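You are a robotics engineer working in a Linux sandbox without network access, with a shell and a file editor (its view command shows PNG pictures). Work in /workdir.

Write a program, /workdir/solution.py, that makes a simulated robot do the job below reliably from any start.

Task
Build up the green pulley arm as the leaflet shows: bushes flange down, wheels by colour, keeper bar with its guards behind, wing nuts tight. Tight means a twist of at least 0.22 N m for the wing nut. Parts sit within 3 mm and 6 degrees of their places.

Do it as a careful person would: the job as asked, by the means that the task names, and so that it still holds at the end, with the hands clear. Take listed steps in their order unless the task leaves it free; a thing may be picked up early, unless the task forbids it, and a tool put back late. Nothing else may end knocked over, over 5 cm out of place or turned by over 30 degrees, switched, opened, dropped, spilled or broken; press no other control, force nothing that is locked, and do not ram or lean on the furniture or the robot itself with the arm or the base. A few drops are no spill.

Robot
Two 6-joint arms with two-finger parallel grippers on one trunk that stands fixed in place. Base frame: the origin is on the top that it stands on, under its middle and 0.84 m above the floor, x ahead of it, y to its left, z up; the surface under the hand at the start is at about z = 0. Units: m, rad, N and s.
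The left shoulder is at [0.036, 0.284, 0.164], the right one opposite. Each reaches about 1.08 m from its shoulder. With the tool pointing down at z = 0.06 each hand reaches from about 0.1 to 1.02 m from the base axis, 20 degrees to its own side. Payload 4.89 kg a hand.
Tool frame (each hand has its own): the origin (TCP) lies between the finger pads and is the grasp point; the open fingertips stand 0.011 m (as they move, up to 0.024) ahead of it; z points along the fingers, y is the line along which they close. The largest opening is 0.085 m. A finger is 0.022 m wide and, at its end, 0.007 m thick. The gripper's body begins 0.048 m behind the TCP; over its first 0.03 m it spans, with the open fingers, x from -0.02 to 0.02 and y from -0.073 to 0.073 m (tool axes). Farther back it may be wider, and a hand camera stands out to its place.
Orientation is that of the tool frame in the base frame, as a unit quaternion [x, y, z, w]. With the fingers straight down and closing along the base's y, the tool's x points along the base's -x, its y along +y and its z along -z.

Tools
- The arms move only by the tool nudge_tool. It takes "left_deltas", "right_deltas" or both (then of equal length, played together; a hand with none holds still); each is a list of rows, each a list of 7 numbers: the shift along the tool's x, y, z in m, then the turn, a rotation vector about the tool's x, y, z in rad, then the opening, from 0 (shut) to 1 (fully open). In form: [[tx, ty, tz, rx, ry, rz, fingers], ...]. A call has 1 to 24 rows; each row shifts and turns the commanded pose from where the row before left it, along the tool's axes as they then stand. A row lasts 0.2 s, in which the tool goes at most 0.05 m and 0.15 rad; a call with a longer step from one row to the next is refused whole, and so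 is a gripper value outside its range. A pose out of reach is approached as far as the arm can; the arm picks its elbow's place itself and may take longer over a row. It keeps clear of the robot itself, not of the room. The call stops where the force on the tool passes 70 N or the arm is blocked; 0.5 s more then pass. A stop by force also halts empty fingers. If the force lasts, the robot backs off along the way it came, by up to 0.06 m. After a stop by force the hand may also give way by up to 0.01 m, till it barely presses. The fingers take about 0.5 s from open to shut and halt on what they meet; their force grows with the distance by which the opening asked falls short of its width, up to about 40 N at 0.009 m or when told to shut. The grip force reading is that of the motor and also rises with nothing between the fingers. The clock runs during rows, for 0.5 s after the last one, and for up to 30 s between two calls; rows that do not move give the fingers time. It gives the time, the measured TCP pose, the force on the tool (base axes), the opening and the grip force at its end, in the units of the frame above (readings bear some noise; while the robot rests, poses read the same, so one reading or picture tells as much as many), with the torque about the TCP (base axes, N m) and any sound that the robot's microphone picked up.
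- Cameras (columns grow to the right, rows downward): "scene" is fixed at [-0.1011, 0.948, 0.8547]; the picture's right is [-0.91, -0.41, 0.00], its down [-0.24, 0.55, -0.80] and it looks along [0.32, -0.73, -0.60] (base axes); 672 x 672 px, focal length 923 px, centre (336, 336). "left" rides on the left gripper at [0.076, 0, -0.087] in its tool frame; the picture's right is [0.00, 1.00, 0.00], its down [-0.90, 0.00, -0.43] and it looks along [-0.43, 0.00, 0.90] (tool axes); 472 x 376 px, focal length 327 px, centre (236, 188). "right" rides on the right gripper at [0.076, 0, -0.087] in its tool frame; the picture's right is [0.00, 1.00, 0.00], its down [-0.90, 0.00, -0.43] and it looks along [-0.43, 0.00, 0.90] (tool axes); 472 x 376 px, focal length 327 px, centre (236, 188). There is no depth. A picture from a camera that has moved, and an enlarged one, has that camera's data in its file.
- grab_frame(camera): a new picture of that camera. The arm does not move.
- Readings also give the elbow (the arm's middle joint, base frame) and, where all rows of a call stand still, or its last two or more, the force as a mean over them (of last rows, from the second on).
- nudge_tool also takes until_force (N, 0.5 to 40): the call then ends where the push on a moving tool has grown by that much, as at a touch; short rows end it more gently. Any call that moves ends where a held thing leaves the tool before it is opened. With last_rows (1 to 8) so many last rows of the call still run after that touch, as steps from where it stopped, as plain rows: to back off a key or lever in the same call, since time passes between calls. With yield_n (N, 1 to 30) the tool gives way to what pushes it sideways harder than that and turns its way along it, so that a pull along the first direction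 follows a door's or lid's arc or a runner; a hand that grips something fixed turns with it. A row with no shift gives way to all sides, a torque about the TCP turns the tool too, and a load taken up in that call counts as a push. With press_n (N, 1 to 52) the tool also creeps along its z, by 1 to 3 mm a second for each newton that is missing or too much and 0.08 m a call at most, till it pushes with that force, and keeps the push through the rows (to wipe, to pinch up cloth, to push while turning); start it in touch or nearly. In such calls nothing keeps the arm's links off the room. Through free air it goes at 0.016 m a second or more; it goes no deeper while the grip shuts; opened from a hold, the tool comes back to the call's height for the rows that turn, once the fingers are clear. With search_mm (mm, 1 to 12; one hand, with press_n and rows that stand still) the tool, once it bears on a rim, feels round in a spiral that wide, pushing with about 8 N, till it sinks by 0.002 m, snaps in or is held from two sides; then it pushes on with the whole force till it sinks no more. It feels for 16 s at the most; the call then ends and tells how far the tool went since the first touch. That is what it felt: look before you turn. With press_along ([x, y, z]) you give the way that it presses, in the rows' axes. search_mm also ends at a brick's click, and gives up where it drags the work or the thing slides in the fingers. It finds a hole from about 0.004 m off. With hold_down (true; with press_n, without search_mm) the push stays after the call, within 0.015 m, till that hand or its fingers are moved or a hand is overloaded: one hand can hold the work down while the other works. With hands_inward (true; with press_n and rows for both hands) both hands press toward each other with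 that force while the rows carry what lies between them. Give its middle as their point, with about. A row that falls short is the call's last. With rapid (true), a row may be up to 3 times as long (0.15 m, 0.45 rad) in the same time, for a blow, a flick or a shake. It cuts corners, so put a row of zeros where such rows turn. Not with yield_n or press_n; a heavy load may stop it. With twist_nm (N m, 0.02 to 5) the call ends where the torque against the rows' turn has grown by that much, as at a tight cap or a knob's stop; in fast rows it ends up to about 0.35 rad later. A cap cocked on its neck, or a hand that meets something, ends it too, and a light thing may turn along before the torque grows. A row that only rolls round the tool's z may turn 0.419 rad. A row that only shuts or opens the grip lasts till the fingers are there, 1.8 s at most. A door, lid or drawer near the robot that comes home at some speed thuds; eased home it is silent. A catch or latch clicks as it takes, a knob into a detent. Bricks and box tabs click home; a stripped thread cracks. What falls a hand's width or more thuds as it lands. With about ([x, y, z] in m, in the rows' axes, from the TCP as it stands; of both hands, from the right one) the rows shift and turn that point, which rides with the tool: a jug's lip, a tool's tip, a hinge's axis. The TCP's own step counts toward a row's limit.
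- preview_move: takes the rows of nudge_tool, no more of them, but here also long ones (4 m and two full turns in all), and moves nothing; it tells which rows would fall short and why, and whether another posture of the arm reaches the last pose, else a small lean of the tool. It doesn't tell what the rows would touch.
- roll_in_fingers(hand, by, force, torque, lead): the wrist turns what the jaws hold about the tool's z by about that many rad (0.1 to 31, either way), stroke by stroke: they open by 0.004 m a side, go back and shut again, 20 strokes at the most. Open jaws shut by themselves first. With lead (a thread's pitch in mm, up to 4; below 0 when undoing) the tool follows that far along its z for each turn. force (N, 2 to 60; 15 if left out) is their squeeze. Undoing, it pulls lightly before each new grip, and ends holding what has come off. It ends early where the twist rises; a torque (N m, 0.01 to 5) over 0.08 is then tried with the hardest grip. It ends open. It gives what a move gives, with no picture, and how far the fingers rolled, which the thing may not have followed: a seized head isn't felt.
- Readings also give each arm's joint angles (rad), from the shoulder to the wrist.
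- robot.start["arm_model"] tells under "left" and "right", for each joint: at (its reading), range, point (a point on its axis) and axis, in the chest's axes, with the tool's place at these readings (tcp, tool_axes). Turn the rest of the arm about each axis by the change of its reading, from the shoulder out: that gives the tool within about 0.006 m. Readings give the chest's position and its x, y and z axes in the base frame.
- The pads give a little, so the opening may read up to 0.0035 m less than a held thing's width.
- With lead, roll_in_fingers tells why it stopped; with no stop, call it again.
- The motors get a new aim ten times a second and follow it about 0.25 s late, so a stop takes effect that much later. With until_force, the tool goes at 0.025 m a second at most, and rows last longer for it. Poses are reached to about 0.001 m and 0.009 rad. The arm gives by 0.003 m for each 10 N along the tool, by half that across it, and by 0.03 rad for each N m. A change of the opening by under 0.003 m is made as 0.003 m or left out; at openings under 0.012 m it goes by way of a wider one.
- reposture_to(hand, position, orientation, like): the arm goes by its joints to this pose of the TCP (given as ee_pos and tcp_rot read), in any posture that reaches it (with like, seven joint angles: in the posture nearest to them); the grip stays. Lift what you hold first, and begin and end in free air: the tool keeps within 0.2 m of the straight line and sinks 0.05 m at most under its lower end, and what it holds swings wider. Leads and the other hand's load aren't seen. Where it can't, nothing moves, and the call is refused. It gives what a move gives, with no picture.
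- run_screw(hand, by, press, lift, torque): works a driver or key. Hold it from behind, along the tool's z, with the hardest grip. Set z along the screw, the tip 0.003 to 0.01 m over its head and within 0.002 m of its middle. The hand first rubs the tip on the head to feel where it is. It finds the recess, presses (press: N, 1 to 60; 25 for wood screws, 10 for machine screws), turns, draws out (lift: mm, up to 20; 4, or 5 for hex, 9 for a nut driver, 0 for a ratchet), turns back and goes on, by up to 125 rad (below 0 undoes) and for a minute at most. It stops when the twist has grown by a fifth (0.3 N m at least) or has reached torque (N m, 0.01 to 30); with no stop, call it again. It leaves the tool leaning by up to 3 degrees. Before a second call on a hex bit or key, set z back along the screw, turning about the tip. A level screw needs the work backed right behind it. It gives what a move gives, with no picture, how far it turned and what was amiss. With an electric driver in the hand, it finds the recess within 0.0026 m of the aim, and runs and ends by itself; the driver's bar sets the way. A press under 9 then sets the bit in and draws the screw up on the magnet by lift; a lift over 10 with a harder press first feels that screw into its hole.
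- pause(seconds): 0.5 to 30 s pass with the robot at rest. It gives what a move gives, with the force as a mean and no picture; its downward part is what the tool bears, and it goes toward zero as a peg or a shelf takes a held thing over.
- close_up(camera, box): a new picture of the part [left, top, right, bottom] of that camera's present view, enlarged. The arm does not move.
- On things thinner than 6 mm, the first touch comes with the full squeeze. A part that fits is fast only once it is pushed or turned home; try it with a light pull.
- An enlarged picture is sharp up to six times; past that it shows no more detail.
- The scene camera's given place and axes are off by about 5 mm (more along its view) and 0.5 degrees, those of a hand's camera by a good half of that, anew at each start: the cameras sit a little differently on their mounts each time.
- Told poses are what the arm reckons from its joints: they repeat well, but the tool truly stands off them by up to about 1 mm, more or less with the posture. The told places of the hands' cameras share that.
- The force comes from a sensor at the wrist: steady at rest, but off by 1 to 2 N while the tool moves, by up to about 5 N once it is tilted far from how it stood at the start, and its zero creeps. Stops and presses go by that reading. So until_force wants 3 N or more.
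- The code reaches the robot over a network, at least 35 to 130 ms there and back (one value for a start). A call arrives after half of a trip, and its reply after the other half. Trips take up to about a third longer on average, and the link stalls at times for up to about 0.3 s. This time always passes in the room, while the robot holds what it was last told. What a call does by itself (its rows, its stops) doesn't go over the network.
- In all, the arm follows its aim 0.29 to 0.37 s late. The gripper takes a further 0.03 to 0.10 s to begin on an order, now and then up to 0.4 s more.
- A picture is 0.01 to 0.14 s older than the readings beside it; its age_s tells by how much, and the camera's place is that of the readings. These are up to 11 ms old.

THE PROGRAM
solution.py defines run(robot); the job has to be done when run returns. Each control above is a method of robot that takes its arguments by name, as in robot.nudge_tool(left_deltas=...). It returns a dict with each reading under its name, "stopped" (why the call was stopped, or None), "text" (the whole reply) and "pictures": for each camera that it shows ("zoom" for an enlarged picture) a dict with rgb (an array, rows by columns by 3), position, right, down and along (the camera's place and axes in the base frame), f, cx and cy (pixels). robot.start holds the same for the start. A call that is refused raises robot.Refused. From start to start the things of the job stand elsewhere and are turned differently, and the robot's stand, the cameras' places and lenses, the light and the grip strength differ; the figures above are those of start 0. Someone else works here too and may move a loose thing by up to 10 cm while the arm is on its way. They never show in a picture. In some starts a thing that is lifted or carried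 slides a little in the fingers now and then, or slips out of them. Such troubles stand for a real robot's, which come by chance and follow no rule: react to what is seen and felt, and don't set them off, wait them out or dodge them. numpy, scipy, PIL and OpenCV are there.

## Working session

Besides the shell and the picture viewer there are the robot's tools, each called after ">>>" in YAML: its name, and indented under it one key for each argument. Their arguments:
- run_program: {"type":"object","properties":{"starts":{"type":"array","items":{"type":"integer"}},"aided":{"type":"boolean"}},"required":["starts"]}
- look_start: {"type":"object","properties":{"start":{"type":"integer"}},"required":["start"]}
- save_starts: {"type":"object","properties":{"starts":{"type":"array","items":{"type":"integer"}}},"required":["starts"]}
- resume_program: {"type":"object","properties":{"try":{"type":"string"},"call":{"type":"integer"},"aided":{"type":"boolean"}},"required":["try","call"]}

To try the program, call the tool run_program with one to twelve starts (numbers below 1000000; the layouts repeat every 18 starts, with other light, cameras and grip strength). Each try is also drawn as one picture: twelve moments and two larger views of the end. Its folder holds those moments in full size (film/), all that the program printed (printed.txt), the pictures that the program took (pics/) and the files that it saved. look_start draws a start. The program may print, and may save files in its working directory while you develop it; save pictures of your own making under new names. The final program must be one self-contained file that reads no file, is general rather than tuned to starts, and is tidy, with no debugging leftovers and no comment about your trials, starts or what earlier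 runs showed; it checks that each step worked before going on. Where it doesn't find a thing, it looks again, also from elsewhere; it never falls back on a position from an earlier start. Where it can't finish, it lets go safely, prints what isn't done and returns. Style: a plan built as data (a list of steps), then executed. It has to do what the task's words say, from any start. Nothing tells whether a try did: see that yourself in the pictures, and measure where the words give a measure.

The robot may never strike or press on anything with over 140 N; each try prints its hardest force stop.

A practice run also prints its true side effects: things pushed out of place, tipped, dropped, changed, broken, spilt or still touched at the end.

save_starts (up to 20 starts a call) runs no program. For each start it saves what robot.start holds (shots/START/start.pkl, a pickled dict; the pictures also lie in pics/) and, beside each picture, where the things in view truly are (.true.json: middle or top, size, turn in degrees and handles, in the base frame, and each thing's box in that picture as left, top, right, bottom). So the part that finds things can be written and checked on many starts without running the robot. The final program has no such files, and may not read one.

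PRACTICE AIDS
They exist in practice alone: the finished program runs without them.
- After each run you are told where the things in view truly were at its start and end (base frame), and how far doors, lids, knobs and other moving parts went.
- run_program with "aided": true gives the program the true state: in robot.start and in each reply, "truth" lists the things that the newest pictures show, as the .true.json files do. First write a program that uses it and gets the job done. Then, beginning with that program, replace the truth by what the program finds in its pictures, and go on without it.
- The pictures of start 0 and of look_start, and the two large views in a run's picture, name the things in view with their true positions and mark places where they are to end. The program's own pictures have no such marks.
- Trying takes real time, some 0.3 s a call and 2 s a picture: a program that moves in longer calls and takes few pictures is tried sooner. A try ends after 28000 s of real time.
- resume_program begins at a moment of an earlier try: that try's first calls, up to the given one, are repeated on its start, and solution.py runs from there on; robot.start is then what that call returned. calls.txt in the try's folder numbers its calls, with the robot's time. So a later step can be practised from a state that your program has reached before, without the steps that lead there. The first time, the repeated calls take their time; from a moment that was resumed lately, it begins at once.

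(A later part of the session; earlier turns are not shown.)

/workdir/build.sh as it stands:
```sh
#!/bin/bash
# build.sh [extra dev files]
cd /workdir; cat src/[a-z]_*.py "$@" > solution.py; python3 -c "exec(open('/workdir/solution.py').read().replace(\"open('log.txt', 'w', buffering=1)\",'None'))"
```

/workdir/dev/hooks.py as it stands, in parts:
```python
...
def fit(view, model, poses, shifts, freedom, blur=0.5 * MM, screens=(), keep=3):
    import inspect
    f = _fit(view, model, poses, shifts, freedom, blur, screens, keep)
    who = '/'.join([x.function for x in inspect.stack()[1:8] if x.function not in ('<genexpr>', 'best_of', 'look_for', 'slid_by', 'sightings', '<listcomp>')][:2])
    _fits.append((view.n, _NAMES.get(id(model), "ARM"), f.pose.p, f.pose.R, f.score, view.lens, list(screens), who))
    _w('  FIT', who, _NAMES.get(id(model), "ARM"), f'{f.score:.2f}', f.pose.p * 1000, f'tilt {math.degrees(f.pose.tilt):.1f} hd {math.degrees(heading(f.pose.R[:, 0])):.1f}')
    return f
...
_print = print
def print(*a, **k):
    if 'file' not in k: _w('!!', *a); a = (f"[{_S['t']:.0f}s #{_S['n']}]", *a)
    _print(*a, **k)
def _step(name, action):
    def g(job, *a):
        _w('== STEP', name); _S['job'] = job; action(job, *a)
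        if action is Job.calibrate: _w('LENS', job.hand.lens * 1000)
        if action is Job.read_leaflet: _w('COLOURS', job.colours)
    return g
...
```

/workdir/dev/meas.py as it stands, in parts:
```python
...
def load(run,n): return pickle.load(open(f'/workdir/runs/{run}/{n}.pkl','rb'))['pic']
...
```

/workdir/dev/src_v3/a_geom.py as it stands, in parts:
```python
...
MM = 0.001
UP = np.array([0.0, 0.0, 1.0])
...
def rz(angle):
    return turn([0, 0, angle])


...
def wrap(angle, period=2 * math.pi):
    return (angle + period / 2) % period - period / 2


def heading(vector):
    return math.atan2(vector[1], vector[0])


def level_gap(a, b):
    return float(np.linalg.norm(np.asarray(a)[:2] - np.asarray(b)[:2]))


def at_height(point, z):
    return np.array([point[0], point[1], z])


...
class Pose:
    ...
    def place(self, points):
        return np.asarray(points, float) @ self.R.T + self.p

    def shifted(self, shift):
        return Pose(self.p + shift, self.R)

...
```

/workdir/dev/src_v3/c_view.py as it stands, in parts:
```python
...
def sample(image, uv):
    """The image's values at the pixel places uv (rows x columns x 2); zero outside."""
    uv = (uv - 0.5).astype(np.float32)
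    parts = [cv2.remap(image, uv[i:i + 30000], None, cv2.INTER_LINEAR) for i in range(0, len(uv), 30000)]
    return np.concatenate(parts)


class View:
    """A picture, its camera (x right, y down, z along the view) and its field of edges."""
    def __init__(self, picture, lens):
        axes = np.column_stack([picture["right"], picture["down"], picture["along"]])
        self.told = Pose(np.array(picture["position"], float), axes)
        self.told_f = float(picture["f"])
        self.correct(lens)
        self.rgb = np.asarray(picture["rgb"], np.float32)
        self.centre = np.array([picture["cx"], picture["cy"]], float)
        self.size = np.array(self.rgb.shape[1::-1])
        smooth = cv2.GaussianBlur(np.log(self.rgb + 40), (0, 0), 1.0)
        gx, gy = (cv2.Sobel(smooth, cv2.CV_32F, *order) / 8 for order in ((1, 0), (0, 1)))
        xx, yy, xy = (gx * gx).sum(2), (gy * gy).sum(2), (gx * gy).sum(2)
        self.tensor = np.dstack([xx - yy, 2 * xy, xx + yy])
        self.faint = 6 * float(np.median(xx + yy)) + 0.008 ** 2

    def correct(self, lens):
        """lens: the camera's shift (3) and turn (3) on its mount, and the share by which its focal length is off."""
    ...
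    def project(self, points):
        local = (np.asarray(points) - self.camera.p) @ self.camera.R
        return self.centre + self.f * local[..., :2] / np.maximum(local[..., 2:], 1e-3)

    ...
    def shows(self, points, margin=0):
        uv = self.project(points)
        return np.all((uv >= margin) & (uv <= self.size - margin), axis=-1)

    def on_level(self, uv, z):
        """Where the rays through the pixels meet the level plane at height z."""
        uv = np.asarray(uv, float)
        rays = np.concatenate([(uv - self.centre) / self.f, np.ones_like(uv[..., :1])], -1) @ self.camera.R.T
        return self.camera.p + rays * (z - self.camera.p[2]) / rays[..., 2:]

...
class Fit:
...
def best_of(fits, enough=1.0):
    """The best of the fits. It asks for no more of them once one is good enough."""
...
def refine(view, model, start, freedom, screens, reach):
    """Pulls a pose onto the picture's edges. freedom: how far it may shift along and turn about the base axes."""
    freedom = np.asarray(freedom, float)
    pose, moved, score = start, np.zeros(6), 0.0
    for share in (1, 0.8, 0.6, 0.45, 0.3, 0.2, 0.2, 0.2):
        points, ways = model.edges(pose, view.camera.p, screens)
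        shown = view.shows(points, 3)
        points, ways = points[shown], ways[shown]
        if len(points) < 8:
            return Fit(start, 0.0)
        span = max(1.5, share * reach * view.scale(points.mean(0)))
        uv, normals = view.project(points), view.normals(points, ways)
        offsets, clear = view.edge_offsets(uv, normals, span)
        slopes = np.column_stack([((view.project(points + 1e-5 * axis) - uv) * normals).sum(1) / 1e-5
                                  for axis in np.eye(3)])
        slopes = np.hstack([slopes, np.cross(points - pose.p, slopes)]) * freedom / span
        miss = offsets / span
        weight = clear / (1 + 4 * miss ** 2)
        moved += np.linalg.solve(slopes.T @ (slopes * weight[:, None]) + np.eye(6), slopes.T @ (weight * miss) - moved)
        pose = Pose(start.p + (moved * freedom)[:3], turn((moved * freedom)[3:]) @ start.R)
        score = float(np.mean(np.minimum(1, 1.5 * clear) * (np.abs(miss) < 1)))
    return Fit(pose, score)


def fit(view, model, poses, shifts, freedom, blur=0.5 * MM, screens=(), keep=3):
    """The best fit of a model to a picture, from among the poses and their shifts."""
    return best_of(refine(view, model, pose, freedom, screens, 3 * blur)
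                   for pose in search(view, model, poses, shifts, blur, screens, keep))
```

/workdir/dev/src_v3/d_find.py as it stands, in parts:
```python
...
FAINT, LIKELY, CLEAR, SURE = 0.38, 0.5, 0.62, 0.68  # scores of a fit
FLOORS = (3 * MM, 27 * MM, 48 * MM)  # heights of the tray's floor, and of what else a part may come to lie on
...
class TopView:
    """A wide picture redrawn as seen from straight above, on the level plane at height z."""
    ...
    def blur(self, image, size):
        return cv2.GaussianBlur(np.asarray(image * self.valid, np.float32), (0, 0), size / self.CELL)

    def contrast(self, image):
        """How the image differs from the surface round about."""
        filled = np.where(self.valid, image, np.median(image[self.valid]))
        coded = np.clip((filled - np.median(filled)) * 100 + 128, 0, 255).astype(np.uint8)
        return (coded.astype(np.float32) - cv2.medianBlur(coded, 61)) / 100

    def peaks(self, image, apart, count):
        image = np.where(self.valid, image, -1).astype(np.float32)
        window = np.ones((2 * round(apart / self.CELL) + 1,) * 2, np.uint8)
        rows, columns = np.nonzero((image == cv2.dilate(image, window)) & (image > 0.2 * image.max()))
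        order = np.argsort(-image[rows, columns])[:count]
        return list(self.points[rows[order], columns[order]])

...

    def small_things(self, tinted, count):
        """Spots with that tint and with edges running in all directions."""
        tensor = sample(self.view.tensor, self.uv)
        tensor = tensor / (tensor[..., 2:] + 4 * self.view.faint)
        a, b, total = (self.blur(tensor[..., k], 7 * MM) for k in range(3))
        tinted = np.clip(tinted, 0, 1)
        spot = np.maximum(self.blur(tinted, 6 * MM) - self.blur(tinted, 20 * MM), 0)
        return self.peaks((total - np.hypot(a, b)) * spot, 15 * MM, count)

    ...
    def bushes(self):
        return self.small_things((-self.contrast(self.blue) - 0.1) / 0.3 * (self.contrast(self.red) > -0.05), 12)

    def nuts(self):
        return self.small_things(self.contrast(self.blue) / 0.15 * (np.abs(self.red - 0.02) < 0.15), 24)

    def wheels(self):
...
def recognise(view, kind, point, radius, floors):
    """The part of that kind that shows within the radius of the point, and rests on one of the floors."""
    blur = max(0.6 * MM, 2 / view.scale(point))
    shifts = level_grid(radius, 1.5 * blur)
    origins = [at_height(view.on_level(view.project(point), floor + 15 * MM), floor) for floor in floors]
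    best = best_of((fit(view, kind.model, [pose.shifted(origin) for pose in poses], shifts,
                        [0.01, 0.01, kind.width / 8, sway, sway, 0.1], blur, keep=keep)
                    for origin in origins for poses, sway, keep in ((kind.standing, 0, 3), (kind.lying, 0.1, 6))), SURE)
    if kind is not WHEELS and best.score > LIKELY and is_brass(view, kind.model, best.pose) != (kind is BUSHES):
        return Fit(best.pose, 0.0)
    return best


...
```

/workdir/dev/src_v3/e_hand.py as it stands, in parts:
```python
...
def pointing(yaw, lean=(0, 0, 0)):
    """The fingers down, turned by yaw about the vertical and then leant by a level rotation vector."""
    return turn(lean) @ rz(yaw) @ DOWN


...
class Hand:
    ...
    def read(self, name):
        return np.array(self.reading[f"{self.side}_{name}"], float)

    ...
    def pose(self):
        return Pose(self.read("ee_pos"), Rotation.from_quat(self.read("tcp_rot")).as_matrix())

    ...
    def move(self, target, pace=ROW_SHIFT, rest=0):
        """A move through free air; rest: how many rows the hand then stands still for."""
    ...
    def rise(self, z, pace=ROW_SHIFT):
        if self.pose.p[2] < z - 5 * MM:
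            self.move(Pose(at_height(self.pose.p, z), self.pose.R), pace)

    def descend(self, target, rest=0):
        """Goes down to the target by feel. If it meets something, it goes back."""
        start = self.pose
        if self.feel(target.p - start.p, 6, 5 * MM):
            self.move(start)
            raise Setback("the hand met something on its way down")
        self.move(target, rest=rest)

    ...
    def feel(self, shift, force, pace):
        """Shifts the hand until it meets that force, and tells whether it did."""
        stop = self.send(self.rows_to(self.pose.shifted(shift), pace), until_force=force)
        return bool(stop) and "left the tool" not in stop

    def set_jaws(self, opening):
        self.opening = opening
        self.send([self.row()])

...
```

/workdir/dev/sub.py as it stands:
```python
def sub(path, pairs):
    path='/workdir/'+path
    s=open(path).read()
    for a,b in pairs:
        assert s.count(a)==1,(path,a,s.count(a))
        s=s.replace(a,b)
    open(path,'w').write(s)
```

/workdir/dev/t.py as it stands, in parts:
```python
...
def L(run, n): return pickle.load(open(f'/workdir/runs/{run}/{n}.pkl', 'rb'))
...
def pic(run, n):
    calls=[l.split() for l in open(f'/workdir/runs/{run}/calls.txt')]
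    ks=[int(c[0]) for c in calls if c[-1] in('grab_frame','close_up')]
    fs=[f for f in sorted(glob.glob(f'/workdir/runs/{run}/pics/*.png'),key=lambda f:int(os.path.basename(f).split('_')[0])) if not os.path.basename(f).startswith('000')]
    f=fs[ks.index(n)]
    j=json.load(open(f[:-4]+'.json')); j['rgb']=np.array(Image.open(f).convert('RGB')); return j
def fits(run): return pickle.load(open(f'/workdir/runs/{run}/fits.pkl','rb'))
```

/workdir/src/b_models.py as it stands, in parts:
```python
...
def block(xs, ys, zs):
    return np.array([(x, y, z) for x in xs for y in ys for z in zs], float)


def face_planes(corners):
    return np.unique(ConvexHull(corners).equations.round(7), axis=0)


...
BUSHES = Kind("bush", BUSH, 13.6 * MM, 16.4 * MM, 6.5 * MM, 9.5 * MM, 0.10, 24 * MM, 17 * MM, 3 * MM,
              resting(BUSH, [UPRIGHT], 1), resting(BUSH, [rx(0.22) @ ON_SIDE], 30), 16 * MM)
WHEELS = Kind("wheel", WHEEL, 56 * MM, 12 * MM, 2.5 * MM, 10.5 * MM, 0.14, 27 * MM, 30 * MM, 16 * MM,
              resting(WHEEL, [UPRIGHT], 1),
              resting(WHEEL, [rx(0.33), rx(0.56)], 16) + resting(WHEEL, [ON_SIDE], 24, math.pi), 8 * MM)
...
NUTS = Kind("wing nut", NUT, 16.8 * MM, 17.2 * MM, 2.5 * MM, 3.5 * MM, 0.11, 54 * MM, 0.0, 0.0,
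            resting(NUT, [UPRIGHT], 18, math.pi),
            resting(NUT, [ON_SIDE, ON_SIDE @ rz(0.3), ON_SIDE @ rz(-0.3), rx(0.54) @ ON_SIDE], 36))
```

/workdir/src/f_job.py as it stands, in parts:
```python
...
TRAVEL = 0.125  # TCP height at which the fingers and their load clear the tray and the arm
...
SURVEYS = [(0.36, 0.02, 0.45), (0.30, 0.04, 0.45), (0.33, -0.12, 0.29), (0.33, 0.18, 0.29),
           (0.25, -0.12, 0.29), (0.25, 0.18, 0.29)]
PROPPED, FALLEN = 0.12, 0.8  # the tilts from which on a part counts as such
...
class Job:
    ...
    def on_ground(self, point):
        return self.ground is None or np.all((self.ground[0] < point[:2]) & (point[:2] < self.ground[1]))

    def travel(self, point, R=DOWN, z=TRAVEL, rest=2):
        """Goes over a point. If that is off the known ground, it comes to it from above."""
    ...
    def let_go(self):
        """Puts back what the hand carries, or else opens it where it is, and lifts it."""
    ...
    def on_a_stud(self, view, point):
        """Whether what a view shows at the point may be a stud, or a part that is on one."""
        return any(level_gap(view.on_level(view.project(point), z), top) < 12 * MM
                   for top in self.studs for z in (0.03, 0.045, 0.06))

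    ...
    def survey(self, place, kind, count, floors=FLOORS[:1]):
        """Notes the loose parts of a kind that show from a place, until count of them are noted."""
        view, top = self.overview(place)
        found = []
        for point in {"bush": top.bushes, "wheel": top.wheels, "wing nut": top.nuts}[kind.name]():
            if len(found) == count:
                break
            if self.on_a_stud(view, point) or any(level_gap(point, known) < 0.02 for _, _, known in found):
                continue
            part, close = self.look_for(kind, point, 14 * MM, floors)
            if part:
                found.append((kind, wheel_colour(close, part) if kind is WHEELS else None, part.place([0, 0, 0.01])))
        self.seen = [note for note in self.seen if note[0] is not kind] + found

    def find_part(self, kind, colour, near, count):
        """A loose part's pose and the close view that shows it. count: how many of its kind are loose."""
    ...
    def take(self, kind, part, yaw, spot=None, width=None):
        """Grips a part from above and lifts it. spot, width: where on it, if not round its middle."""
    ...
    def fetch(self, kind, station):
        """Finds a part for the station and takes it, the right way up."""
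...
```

View /workdir/view/a.png

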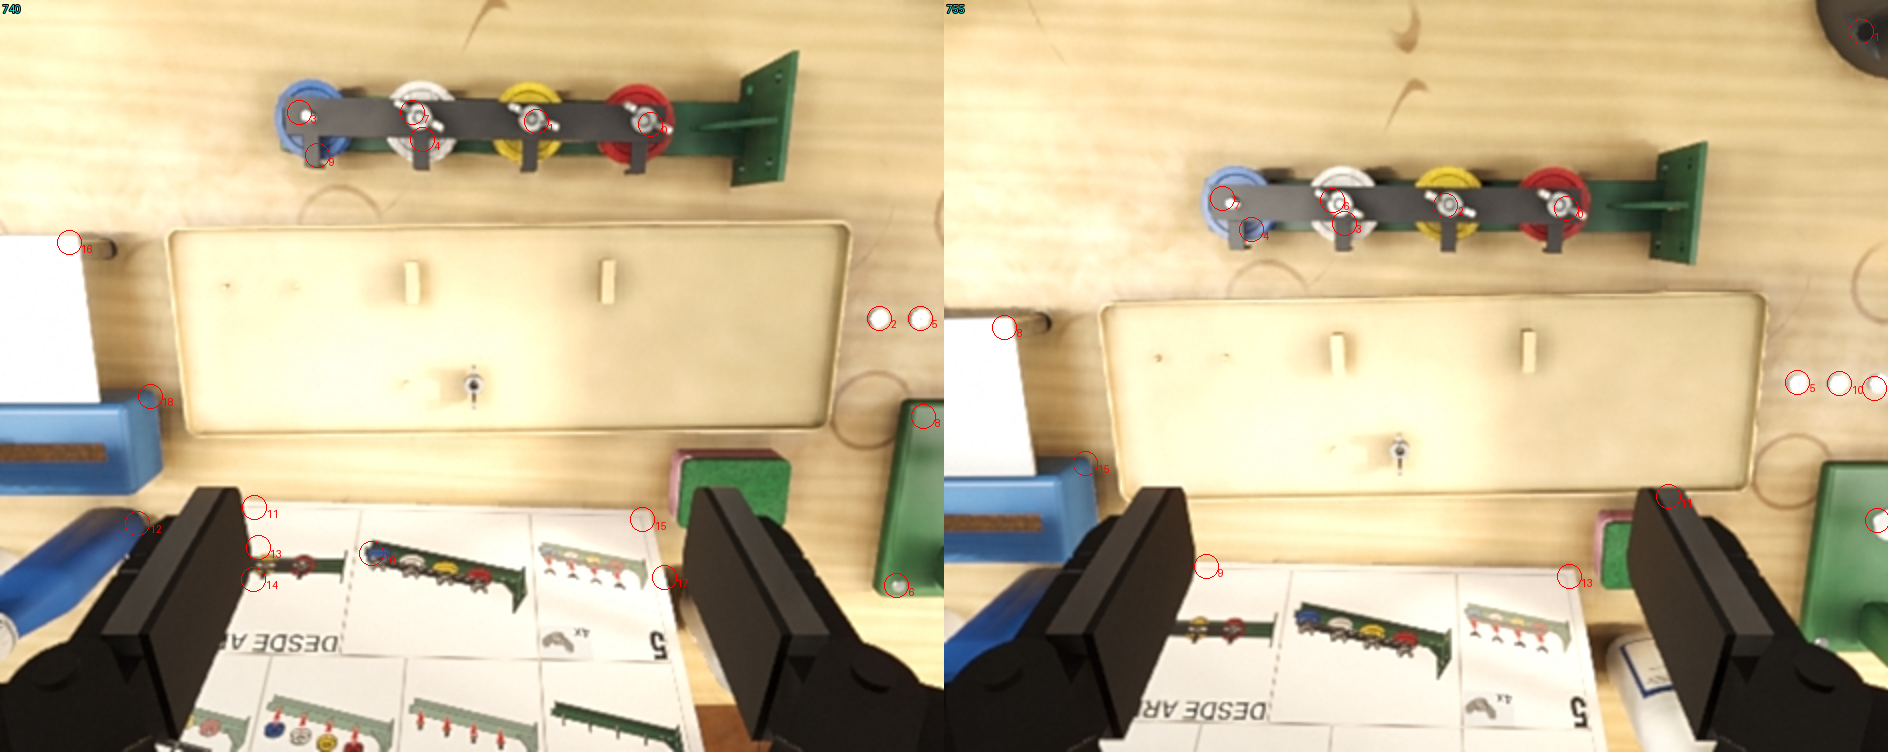

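```bash
cd /workdir && cat > dev/cand.py <<'E'
exec(open('/workdir/dev/t.py').read())
FING=[face_planes(block((5,6),(5,6),(5,6)))]
def overviews(runs):
    for r in runs:
        for d in sorted(glob.glob(f'/workdir/runs/{r}_start*')):
            run=os.path.basename(d); T=L(run,'truth'); lens=fits(run)[-1][5]
            ns=[int(c[0]) for c in (l.split() for l in open(d+'/calls.txt')) if c[-1]=='grab_frame']
            got=0
            for n in ns:
                if n not in T: continue
                p=pic(run,n)
                if p['position'][2]<0.36: continue
                got+=1
                if got in (2,4,5) or n>500 and got%3==0: yield run,n,p,lens,T[n]
if __name__=='__main__':
    data=list(overviews(['021','024','028'])); pickle.dump(data,open('/workdir/dev/ov.pkl','wb')); print(len(data))
E
python3 dev/cand.py; cat > dev/cand2.py <<'E'
exec(open('/workdir/dev/t.py').read())
FING=[face_planes(block((5,6),(5,6),(5,6)))]
data=pickle.load(open('/workdir/dev/ov.pkl','rb'))
def score(top,tinted):
    tensor = sample(top.view.tensor, top.uv); tensor = tensor / (tensor[..., 2:] + 4 * top.view.faint)
    a, b, total = (top.blur(tensor[..., k], 7 * MM) for k in range(3))
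    tinted = np.clip(tinted, 0, 1)
    spot = np.maximum(top.blur(tinted, 6 * MM) - top.blur(tinted, 20 * MM), 0)
    return (total - np.hypot(a, b)) * spot
def peaks(top,image,share):
    image = np.where(top.valid, image, -1).astype(np.float32); window = np.ones((21,21), np.uint8)
    rows, columns = np.nonzero((image == cv2.dilate(image, window)) & (image > share * image.max()))
    order = np.argsort(-image[rows, columns]); return top.points[rows[order], columns[order]], image[rows[order],columns[order]]/image.max()
V={'nut':{'old':lambda t:t.contrast(t.blue)/0.15*(np.abs(t.red-0.02)<0.15),
          'dark':lambda t:(t.contrast(t.blue)/0.15-np.minimum(t.contrast(t.bright),0)/0.3)*(np.abs(t.red-0.02)<0.15),
          'grey':lambda t:np.maximum(t.contrast(t.blue)/0.15,-t.contrast(t.bright)/0.25*(t.contrast(t.blue)>-0.1))*(np.abs(t.red-0.02)<0.15)},
   'bush':{'old':lambda t:(-t.contrast(t.blue)-0.1)/0.3*(t.contrast(t.red)>-0.05)}}
for gain in (1,1.25,0.6):
  R={}
  for run,n,p,lens,T in data[::2] if gain!=1 else data:
    p=dict(p); p['rgb']=np.clip(p['rgb']*float(gain),0,255).round(); v=View(p,lens); top=TopView(v,0.018,FING)
    for name,vs in V.items():
        tr=[t['centre'] for t in T if name in t['name'] and t['centre'][2]<0.03 and v.shows(np.array(t['centre']),12) and v.project(np.array(t['centre']))[1]<235]
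        if not tr: continue
        for k,f in vs.items():
            P,S=peaks(top,score(top,f(top)),0.01)
            for c in tr:
                d=np.linalg.norm(P[:,:2]-c[:2],axis=1); i=np.flatnonzero(d<0.014)
                R.setdefault((name,k),[]).append((i[0],S[i[0]],run,n) if len(i) else (999,0,run,n))
  for k,r in R.items():
    ranks=np.array([x[0] for x in r]); s=np.array([x[1] for x in r])
    print(gain,k,len(r),'rank pct50/90/99',np.percentile(ranks,[50,90,99]).round(),'missed(24,.2)',((ranks>=24)|(s<.2)).sum(),'missed(24,.05)',((ranks>=24)|(s<.05)).sum(),'missed(40,.02)',((ranks>=40)|(s<.02)).sum(),'never',(ranks==999).sum(), sorted({x[2] for x in r if x[0]>=24 or x[1]<.05})[:6])
E
time python3 dev/cand2.py
```

```text
120
1 ('nut', 'old') 436 rank pct50/90/99 [ 3.  9. 20.] missed(24,.2) 3 missed(24,.05) 3 missed(40,.02) 2 never 1 ['028_start37']
1 ('nut', 'dark') 436 rank pct50/90/99 [ 2.  6. 15.] missed(24,.2) 2 missed(24,.05) 2 missed(40,.02) 0 never 0 ['028_start30', '028_start37']
1 ('nut', 'grey') 436 rank pct50/90/99 [ 2.  6. 16.] missed(24,.2) 1 missed(24,.05) 1 missed(40,.02) 0 never 0 ['028_start37']
1 ('bush', 'old') 294 rank pct50/90/99 [1. 3. 3.] missed(24,.2) 0 missed(24,.05) 0 missed(40,.02) 0 never 0 []
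1.25 ('nut', 'old') 226 rank pct50/90/99 [  4.  13. 761.] missed(24,.2) 7 missed(24,.05) 7 missed(40,.02) 4 never 3 ['021_start61', '021_start63', '024_start96', '028_start30', '028_start37']
1.25 ('nut', 'dark') 226 rank pct50/90/99 [ 2.  8. 30.] missed(24,.2) 4 missed(24,.05) 4 missed(40,.02) 1 never 1 ['024_start97', '028_start30', '028_start37']
1.25 ('nut', 'grey') 226 rank pct50/90/99 [ 2.  8. 32.] missed(24,.2) 4 missed(24,.05) 4 missed(40,.02) 2 never 1 ['024_start97', '028_start37']
1.25 ('bush', 'old') 142 rank pct50/90/99 [1. 3. 4.] missed(24,.2) 0 missed(24,.05) 0 missed(40,.02) 0 never 0 []
0.6 ('nut', 'old') 226 rank pct50/90/99 [ 3.  9. 21.] missed(24,.2) 2 missed(24,.05) 2 missed(40,.02) 1 never 0 ['028_start37']
0.6 ('nut', 'dark') 226 rank pct50/90/99 [ 2.  6. 17.] missed(24,.2) 1 missed(24,.05) 1 missed(40,.02) 0 never 0 ['028_start30']
0.6 ('nut', 'grey') 226 rank pct50/90/99 [ 2.  6. 14.] missed(24,.2) 0 missed(24,.05) 0 missed(40,.02) 0 never 0 []
0.6 ('bush', 'old') 142 rank pct50/90/99 [1. 3. 3.] missed(24,.2) 0 missed(24,.05) 0 missed(40,.02) 0 never 0 []
real	1m30.017s
user	1m20.366s
sys	0m3.863s
```

```bash
cd /workdir && python3 - <<'E'
exec(open('/workdir/dev/sub.py').read())
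sub('src/c_view.py',[
("""        self.faint = 6 * float(np.median(xx + yy)) + 0.008 ** 2
""","""        self.faint = 6 * float(np.median(xx + yy)) + 0.008 ** 2
        self.glare = cv2.erode((self.rgb.min(axis=2) > 248).astype(np.float32), np.ones((5, 5), np.uint8))
"""),
("""        score = float(np.mean(np.minimum(1, 1.5 * clear) * (np.abs(miss) < 1)))
""","""        expected = np.sum(1 - 0.67 * sample(view.glare, uv[None]))  # edges hardly show where the picture is burnt out
        score = float(np.sum(np.minimum(1, 1.5 * clear) * (np.abs(miss) < 1)) / expected)
"""),
])
sub('src/d_find.py',[
("(image > 0.2 * image.max()))","(image > 0.02 * image.max()))"),
("""    def small_things(self, tinted, count):""","""    def small_things(self, tinted):"""),
("15 * MM, count)","15 * MM, 50)"),
("(self.contrast(self.red) > -0.05), 12)","(self.contrast(self.red) > -0.05))"),
("""        return self.small_things(self.contrast(self.blue) / 0.15 * (np.abs(self.red - 0.02) < 0.15), 24)
""","""        steely = self.contrast(self.blue) / 0.15 - np.minimum(self.contrast(self.bright), 0) / 0.3
        return self.small_things(steely * (np.abs(self.red - 0.02) < 0.15))
"""),
("""    best = best_of((fit(view, kind.model, [pose.shifted(origin) for pose in poses], shifts,
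                        [0.01, 0.01, kind.width / 8, sway, sway, 0.1], blur, keep=keep)
                    for origin in origins for poses, sway, keep in ((kind.standing, 0, 3), (kind.lying, 0.1, 6))), SURE)
""","""
    def fits():
        for origin in origins:
            for poses, sway, keep, doubt in ((kind.standing, 0, 3, 0), (kind.lying, 0.1, 6, 0.05)):
                found = fit(view, kind.model, [pose.shifted(origin) for pose in poses], shifts,
                            [0.01, 0.01, kind.width / 8, sway, sway, 0.1], blur, keep=keep)
                yield Fit(found.pose, found.score - doubt)

    best = best_of(fits(), SURE)
"""),
])
sub('src/f_job.py',[
("""        found = []
        for point in {"bush": top.bushes, "wheel": top.wheels, "wing nut": top.nuts}[kind.name]():
            if len(found) == count:
                break
            if self.on_a_stud(view, point) or any(level_gap(point, known) < 0.02 for _, _, known in found):
                continue
""","""        spots = {BUSHES: top.bushes, WHEELS: top.wheels, NUTS: top.nuts}[kind]()
        spots = [point for point in spots if not self.on_a_stud(view, point)]
        likeliest = [point for point in spots if self.on_ground(point)][:10]
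        found = []
        for point in likeliest + [point for point in spots if not self.on_ground(point)][:10]:
            if len(found) == count:
                break
            if any(level_gap(point, known) < 0.02 for _, _, known in found):
                continue
"""),
])
E
cat > dev/reg.py <<'E'
exec(open('/workdir/dev/t.py').read())
import random
K={'BUSH':(BUSHES,'bush'),'WHEEL':(WHEELS,'wheel'),'NUT':(NUTS,'nut')}
gain=float(sys.argv[1]); random.seed(1); out=[]
for r in sys.argv[2:]:
  for d in sorted(glob.glob(f'/workdir/runs/{r}*')):
    run=os.path.basename(d); T=L(run,'truth'); seen={}
    for f in fits(run):
        if f[7].startswith(('recognise/survey','recognise/find_part','fits/')) and f[0] not in seen: seen[f[0]]=f
    fs=list(seen.values()); random.shuffle(fs)
    for f in fs[:int(os.environ.get('N',14))]:
        kind,name=K[f[1]]; p=pic(run,f[0]); p['rgb']=np.clip(p['rgb']*gain,0,255).round(); v=View(p,f[5])
        point=v.on_level(v.size/2,0.016); b=recognise(v,kind,point,0.016,FLOORS[:1])
        tr=[t for t in T.get(f[0],[]) if name in t['name'] and 'arm' not in t['name'] and level_gap(t['centre'],point)<0.02 and t['centre'][2]<0.03]
        out.append((bool(tr),f[1],round(b.score,2),run,f[0],round(math.degrees(b.pose.tilt)),tr[0]['tilt'] if tr else None,tr[0]['name'] if tr else ''))
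for k in K:
    pos=sorted(o for o in out if o[0] and o[1]==k); neg=sorted(o for o in out if not o[0] and o[1]==k)
    print(k,len(pos),'lowest',[o[2:] for o in pos[:4]]); print('   wrong tilt',[o[2:] for o in pos if abs(o[5]-o[6])>8][:5]); print('   neg',len(neg),[o[2:6] for o in neg[-4:]])
E
(python3 dev/reg.py 1 028 > /tmp/r1.txt 2>&1 &  python3 dev/reg.py 1.3 028 > /tmp/r2.txt 2>&1; wait); cat /tmp/r1.txt /tmp/r2.txt; N=150 python3 dev/reg.py 1 028_start37
```

```text
BUSH 49 lowest [(0.74, '028_start27', 137, 0, 0, 'brass bush'), (0.77, '028_start31', 36, 0, 0, 'brass bush'), (0.77, '028_start31', 67, 0, 0, 'brass bush'), (0.77, '028_start33', 34, 0, 0, 'brass bush')]
   wrong tilt []
   neg 2 [(0.01, '028_start26', 132, 0), (0.15, '028_start27', 132, 100)]
WHEEL 49 lowest [(0.7, '028_start20', 167, 0, 0, 'white pulley wheel'), (0.71, '028_start31', 14, 0, 0, 'white pulley wheel'), (0.72, '028_start89', 233, 0, 0, 'white pulley wheel'), (0.73, '028_start20', 257, 0, 0, 'white pulley wheel')]
   wrong tilt []
   neg 3 [(0.13, '028_start37', 95, 92), (0.15, '028_start37', 53, 89), (0.19, '028_start37', 279, 32)]
NUT 44 lowest [(0.58, '028_start20', 636, 91, 90, 'wing nut'), (0.63, '028_start25', 532, 90, 90, 'wing nut'), (0.64, '028_start22', 715, 91, 90, 'wing nut'), (0.66, '028_start22', 648, 89, 90, 'wing nut')]
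   wrong tilt []
   neg 21 [(0.32, '028_start30', 745, 90), (0.38, '028_start37', 760, 91), (0.39, '028_start27', 370, 120), (0.43, '028_start37', 811, 120)]
BUSH 49 lowest [(0.74, '028_start27', 137, 0, 0, 'brass bush'), (0.77, '028_start31', 67, 0, 0, 'brass bush'), (0.77, '028_start33', 34, 0, 0, 'brass bush'), (0.78, '028_start31', 36, 0, 0, 'brass bush')]
   wrong tilt []
   neg 2 [(0.01, '028_start26', 132, 0), (0.17, '028_start27', 132, 100)]
WHEEL 49 lowest [(0.45, '028_start31', 14, 0, 0, 'white pulley wheel'), (0.49, '028_start26', 15, 27, 0, 'white pulley wheel'), (0.53, '028_start20', 167, 21, 0, 'white pulley wheel'), (0.56, '028_start27', 15, 21, 0, 'white pulley wheel')]
   wrong tilt [(0.49, '028_start26', 15, 27, 0, 'white pulley wheel'), (0.53, '028_start20', 167, 21, 0, 'white pulley wheel'), (0.56, '028_start27', 15, 21, 0, 'white pulley wheel')]
   neg 3 [(0.16, '028_start37', 53, 89), (0.19, '028_start37', 95, 90), (0.35, '028_start37', 279, 92)]
NUT 44 lowest [(0.59, '028_start20', 636, 91, 90, 'wing nut'), (0.62, '028_start22', 715, 92, 90, 'wing nut'), (0.62, '028_start25', 532, 90, 90, 'wing nut'), (0.65, '028_start32', 633, 92, 90, 'wing nut')]
   wrong tilt []
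   neg 21 [(0.31, '028_start37', 789, 123), (0.37, '028_start27', 370, 91), (0.39, '028_start37', 760, 91), (0.5, '028_start37', 811, 120)]
Still running in the background as job /tmp/bash_jobs.1000/9b53add7d207 (pid 8224).
```

```bash
cd /workdir && tail -9 /tmp/bash_jobs.1000/9b53add7d207/stdout; cat /tmp/bash_jobs.1000/9b53add7d207/stderr | tail -3; sed -i "s/('<genexpr>', 'best_of',/('<genexpr>', 'fits', 'best_of',/" dev/hooks.py
cat > dev/x9.py <<'E'

# ---- experiment: the fallen nut of a layout, then laid down anew
import random
def _lay(job, place, rnd):
    hand = job.hand; job.let_go(); job.failed_grips = []
    part, _ = job.find_part(NUTS, None, job.last, 4)
    job.take(NUTS, part, wrap(heading(part.R[:, 0]) + math.pi / 2, math.pi), (0, 0, 10 * MM), 39 * MM)
    yaw = rnd.uniform(-1.2, 1.2) + math.pi / 2
    R = rz(yaw - math.pi / 2) @ pointing(math.pi / 2, (-rnd.uniform(0.9, 1.05), 0, 0))
    hand.rise(TRAVEL); job.travel(place, pointing(yaw), rest=0)
    hand.move(Pose(at_height(place - R[:, 2] * 0.02, 0.1), R)); hand.descend(hand.pose.shifted(-UP * 0.04), rest=2)
    hand.feel(-UP * 0.06, 4, 1.5 * MM); job.held = None; hand.set_jaws(0.05); hand.move(hand.pose.shifted(UP * 0.04), pace=0.01); hand.rise(TRAVEL)
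    job.seen = [n for n in job.seen if n[0] is not NUTS]; job.note(NUTS, place)
def _desc(p): return f'[{p.p[0]*1000:.0f} {p.p[1]*1000:.0f}] t{math.degrees(p.tilt):.0f}'
def _exp(job):
    rnd = random.Random(int(abs(job.hand.lens[0]) * 1e7)); story = []
    job.survey(SURVEYS[0], NUTS, 4); lying = None
    for note in list(job.seen):
        if note[0] is NUTS:
            p, _ = job.find_part(NUTS, None, note[2], 4)
            if p.tilt > FALLEN: lying = p
    job.seen = [n for n in job.seen if n[0] is not NUTS]; job.note(NUTS, lying.place([0, 0, 0.01]))
    find = job.find_part
    def spy(*a):
        r = find(*a); story.append(f"#{_S['n']} " + _desc(r[0])); job.last = r[0].p; return r
    job.find_part = spy
    for k in range(3):
        for attempt in range(4):
            try: job.fetch(NUTS, 0); break
            except Setback as e: story.append(str(e)); job.let_go()
        _print(' > '.join(story))
        if k < 2: _lay(job, lying.p + [rnd.uniform(-0.0, 0.03), rnd.uniform(-0.015, 0.015), 0], rnd); story.clear()
PLAN = PLAN[:6] + [PLAN[6], PLAN[10], ('exp', _step('exp', _exp), ())]
ATTEMPTS = 2
E
./build.sh dev/hooks.py dev/x9.py
```

```text
BUSH 5 lowest [(0.8, '028_start37', 114, 0, 0, 'brass bush'), (0.82, '028_start37', 115, 0, 0, 'brass bush'), (0.83, '028_start37', 119, 0, 0, 'brass bush'), (0.86, '028_start37', 116, 0, 0, 'brass bush')]
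   wrong tilt []
   neg 0 []
WHEEL 24 lowest [(0.49, '028_start37', 25, 18, 0, 'white pulley wheel'), (0.52, '028_start37', 51, 0, 0, 'white pulley wheel'), (0.55, '028_start37', 277, 21, 0, 'white pulley wheel'), (0.56, '028_start37', 33, 0, 0, 'white pulley wheel')]
   wrong tilt [(0.49, '028_start37', 25, 18, 0, 'white pulley wheel'), (0.55, '028_start37', 277, 21, 0, 'white pulley wheel'), (0.59, '028_start37', 15, 21, 0, 'white pulley wheel')]
   neg 33 [(0.26, '028_start37', 64, 90), (0.28, '028_start37', 34, 91), (0.28, '028_start37', 45, 91), (0.32, '028_start37', 75, 90)]
NUT 6 lowest [(0.58, '028_start37', 856, 0, 0, 'wing nut'), (0.66, '028_start37', 467, 0, 0, 'wing nut'), (0.67, '028_start37', 651, 0, 0, 'wing nut'), (0.7, '028_start37', 457, 92, 90, 'wing nut')]
   wrong tilt []
   neg 82 [(0.43, '028_start37', 811, 120), (0.44, '028_start37', 455, 120), (0.44, '028_start37', 757, 0), (0.45, '028_start37', 852, 93)]
```

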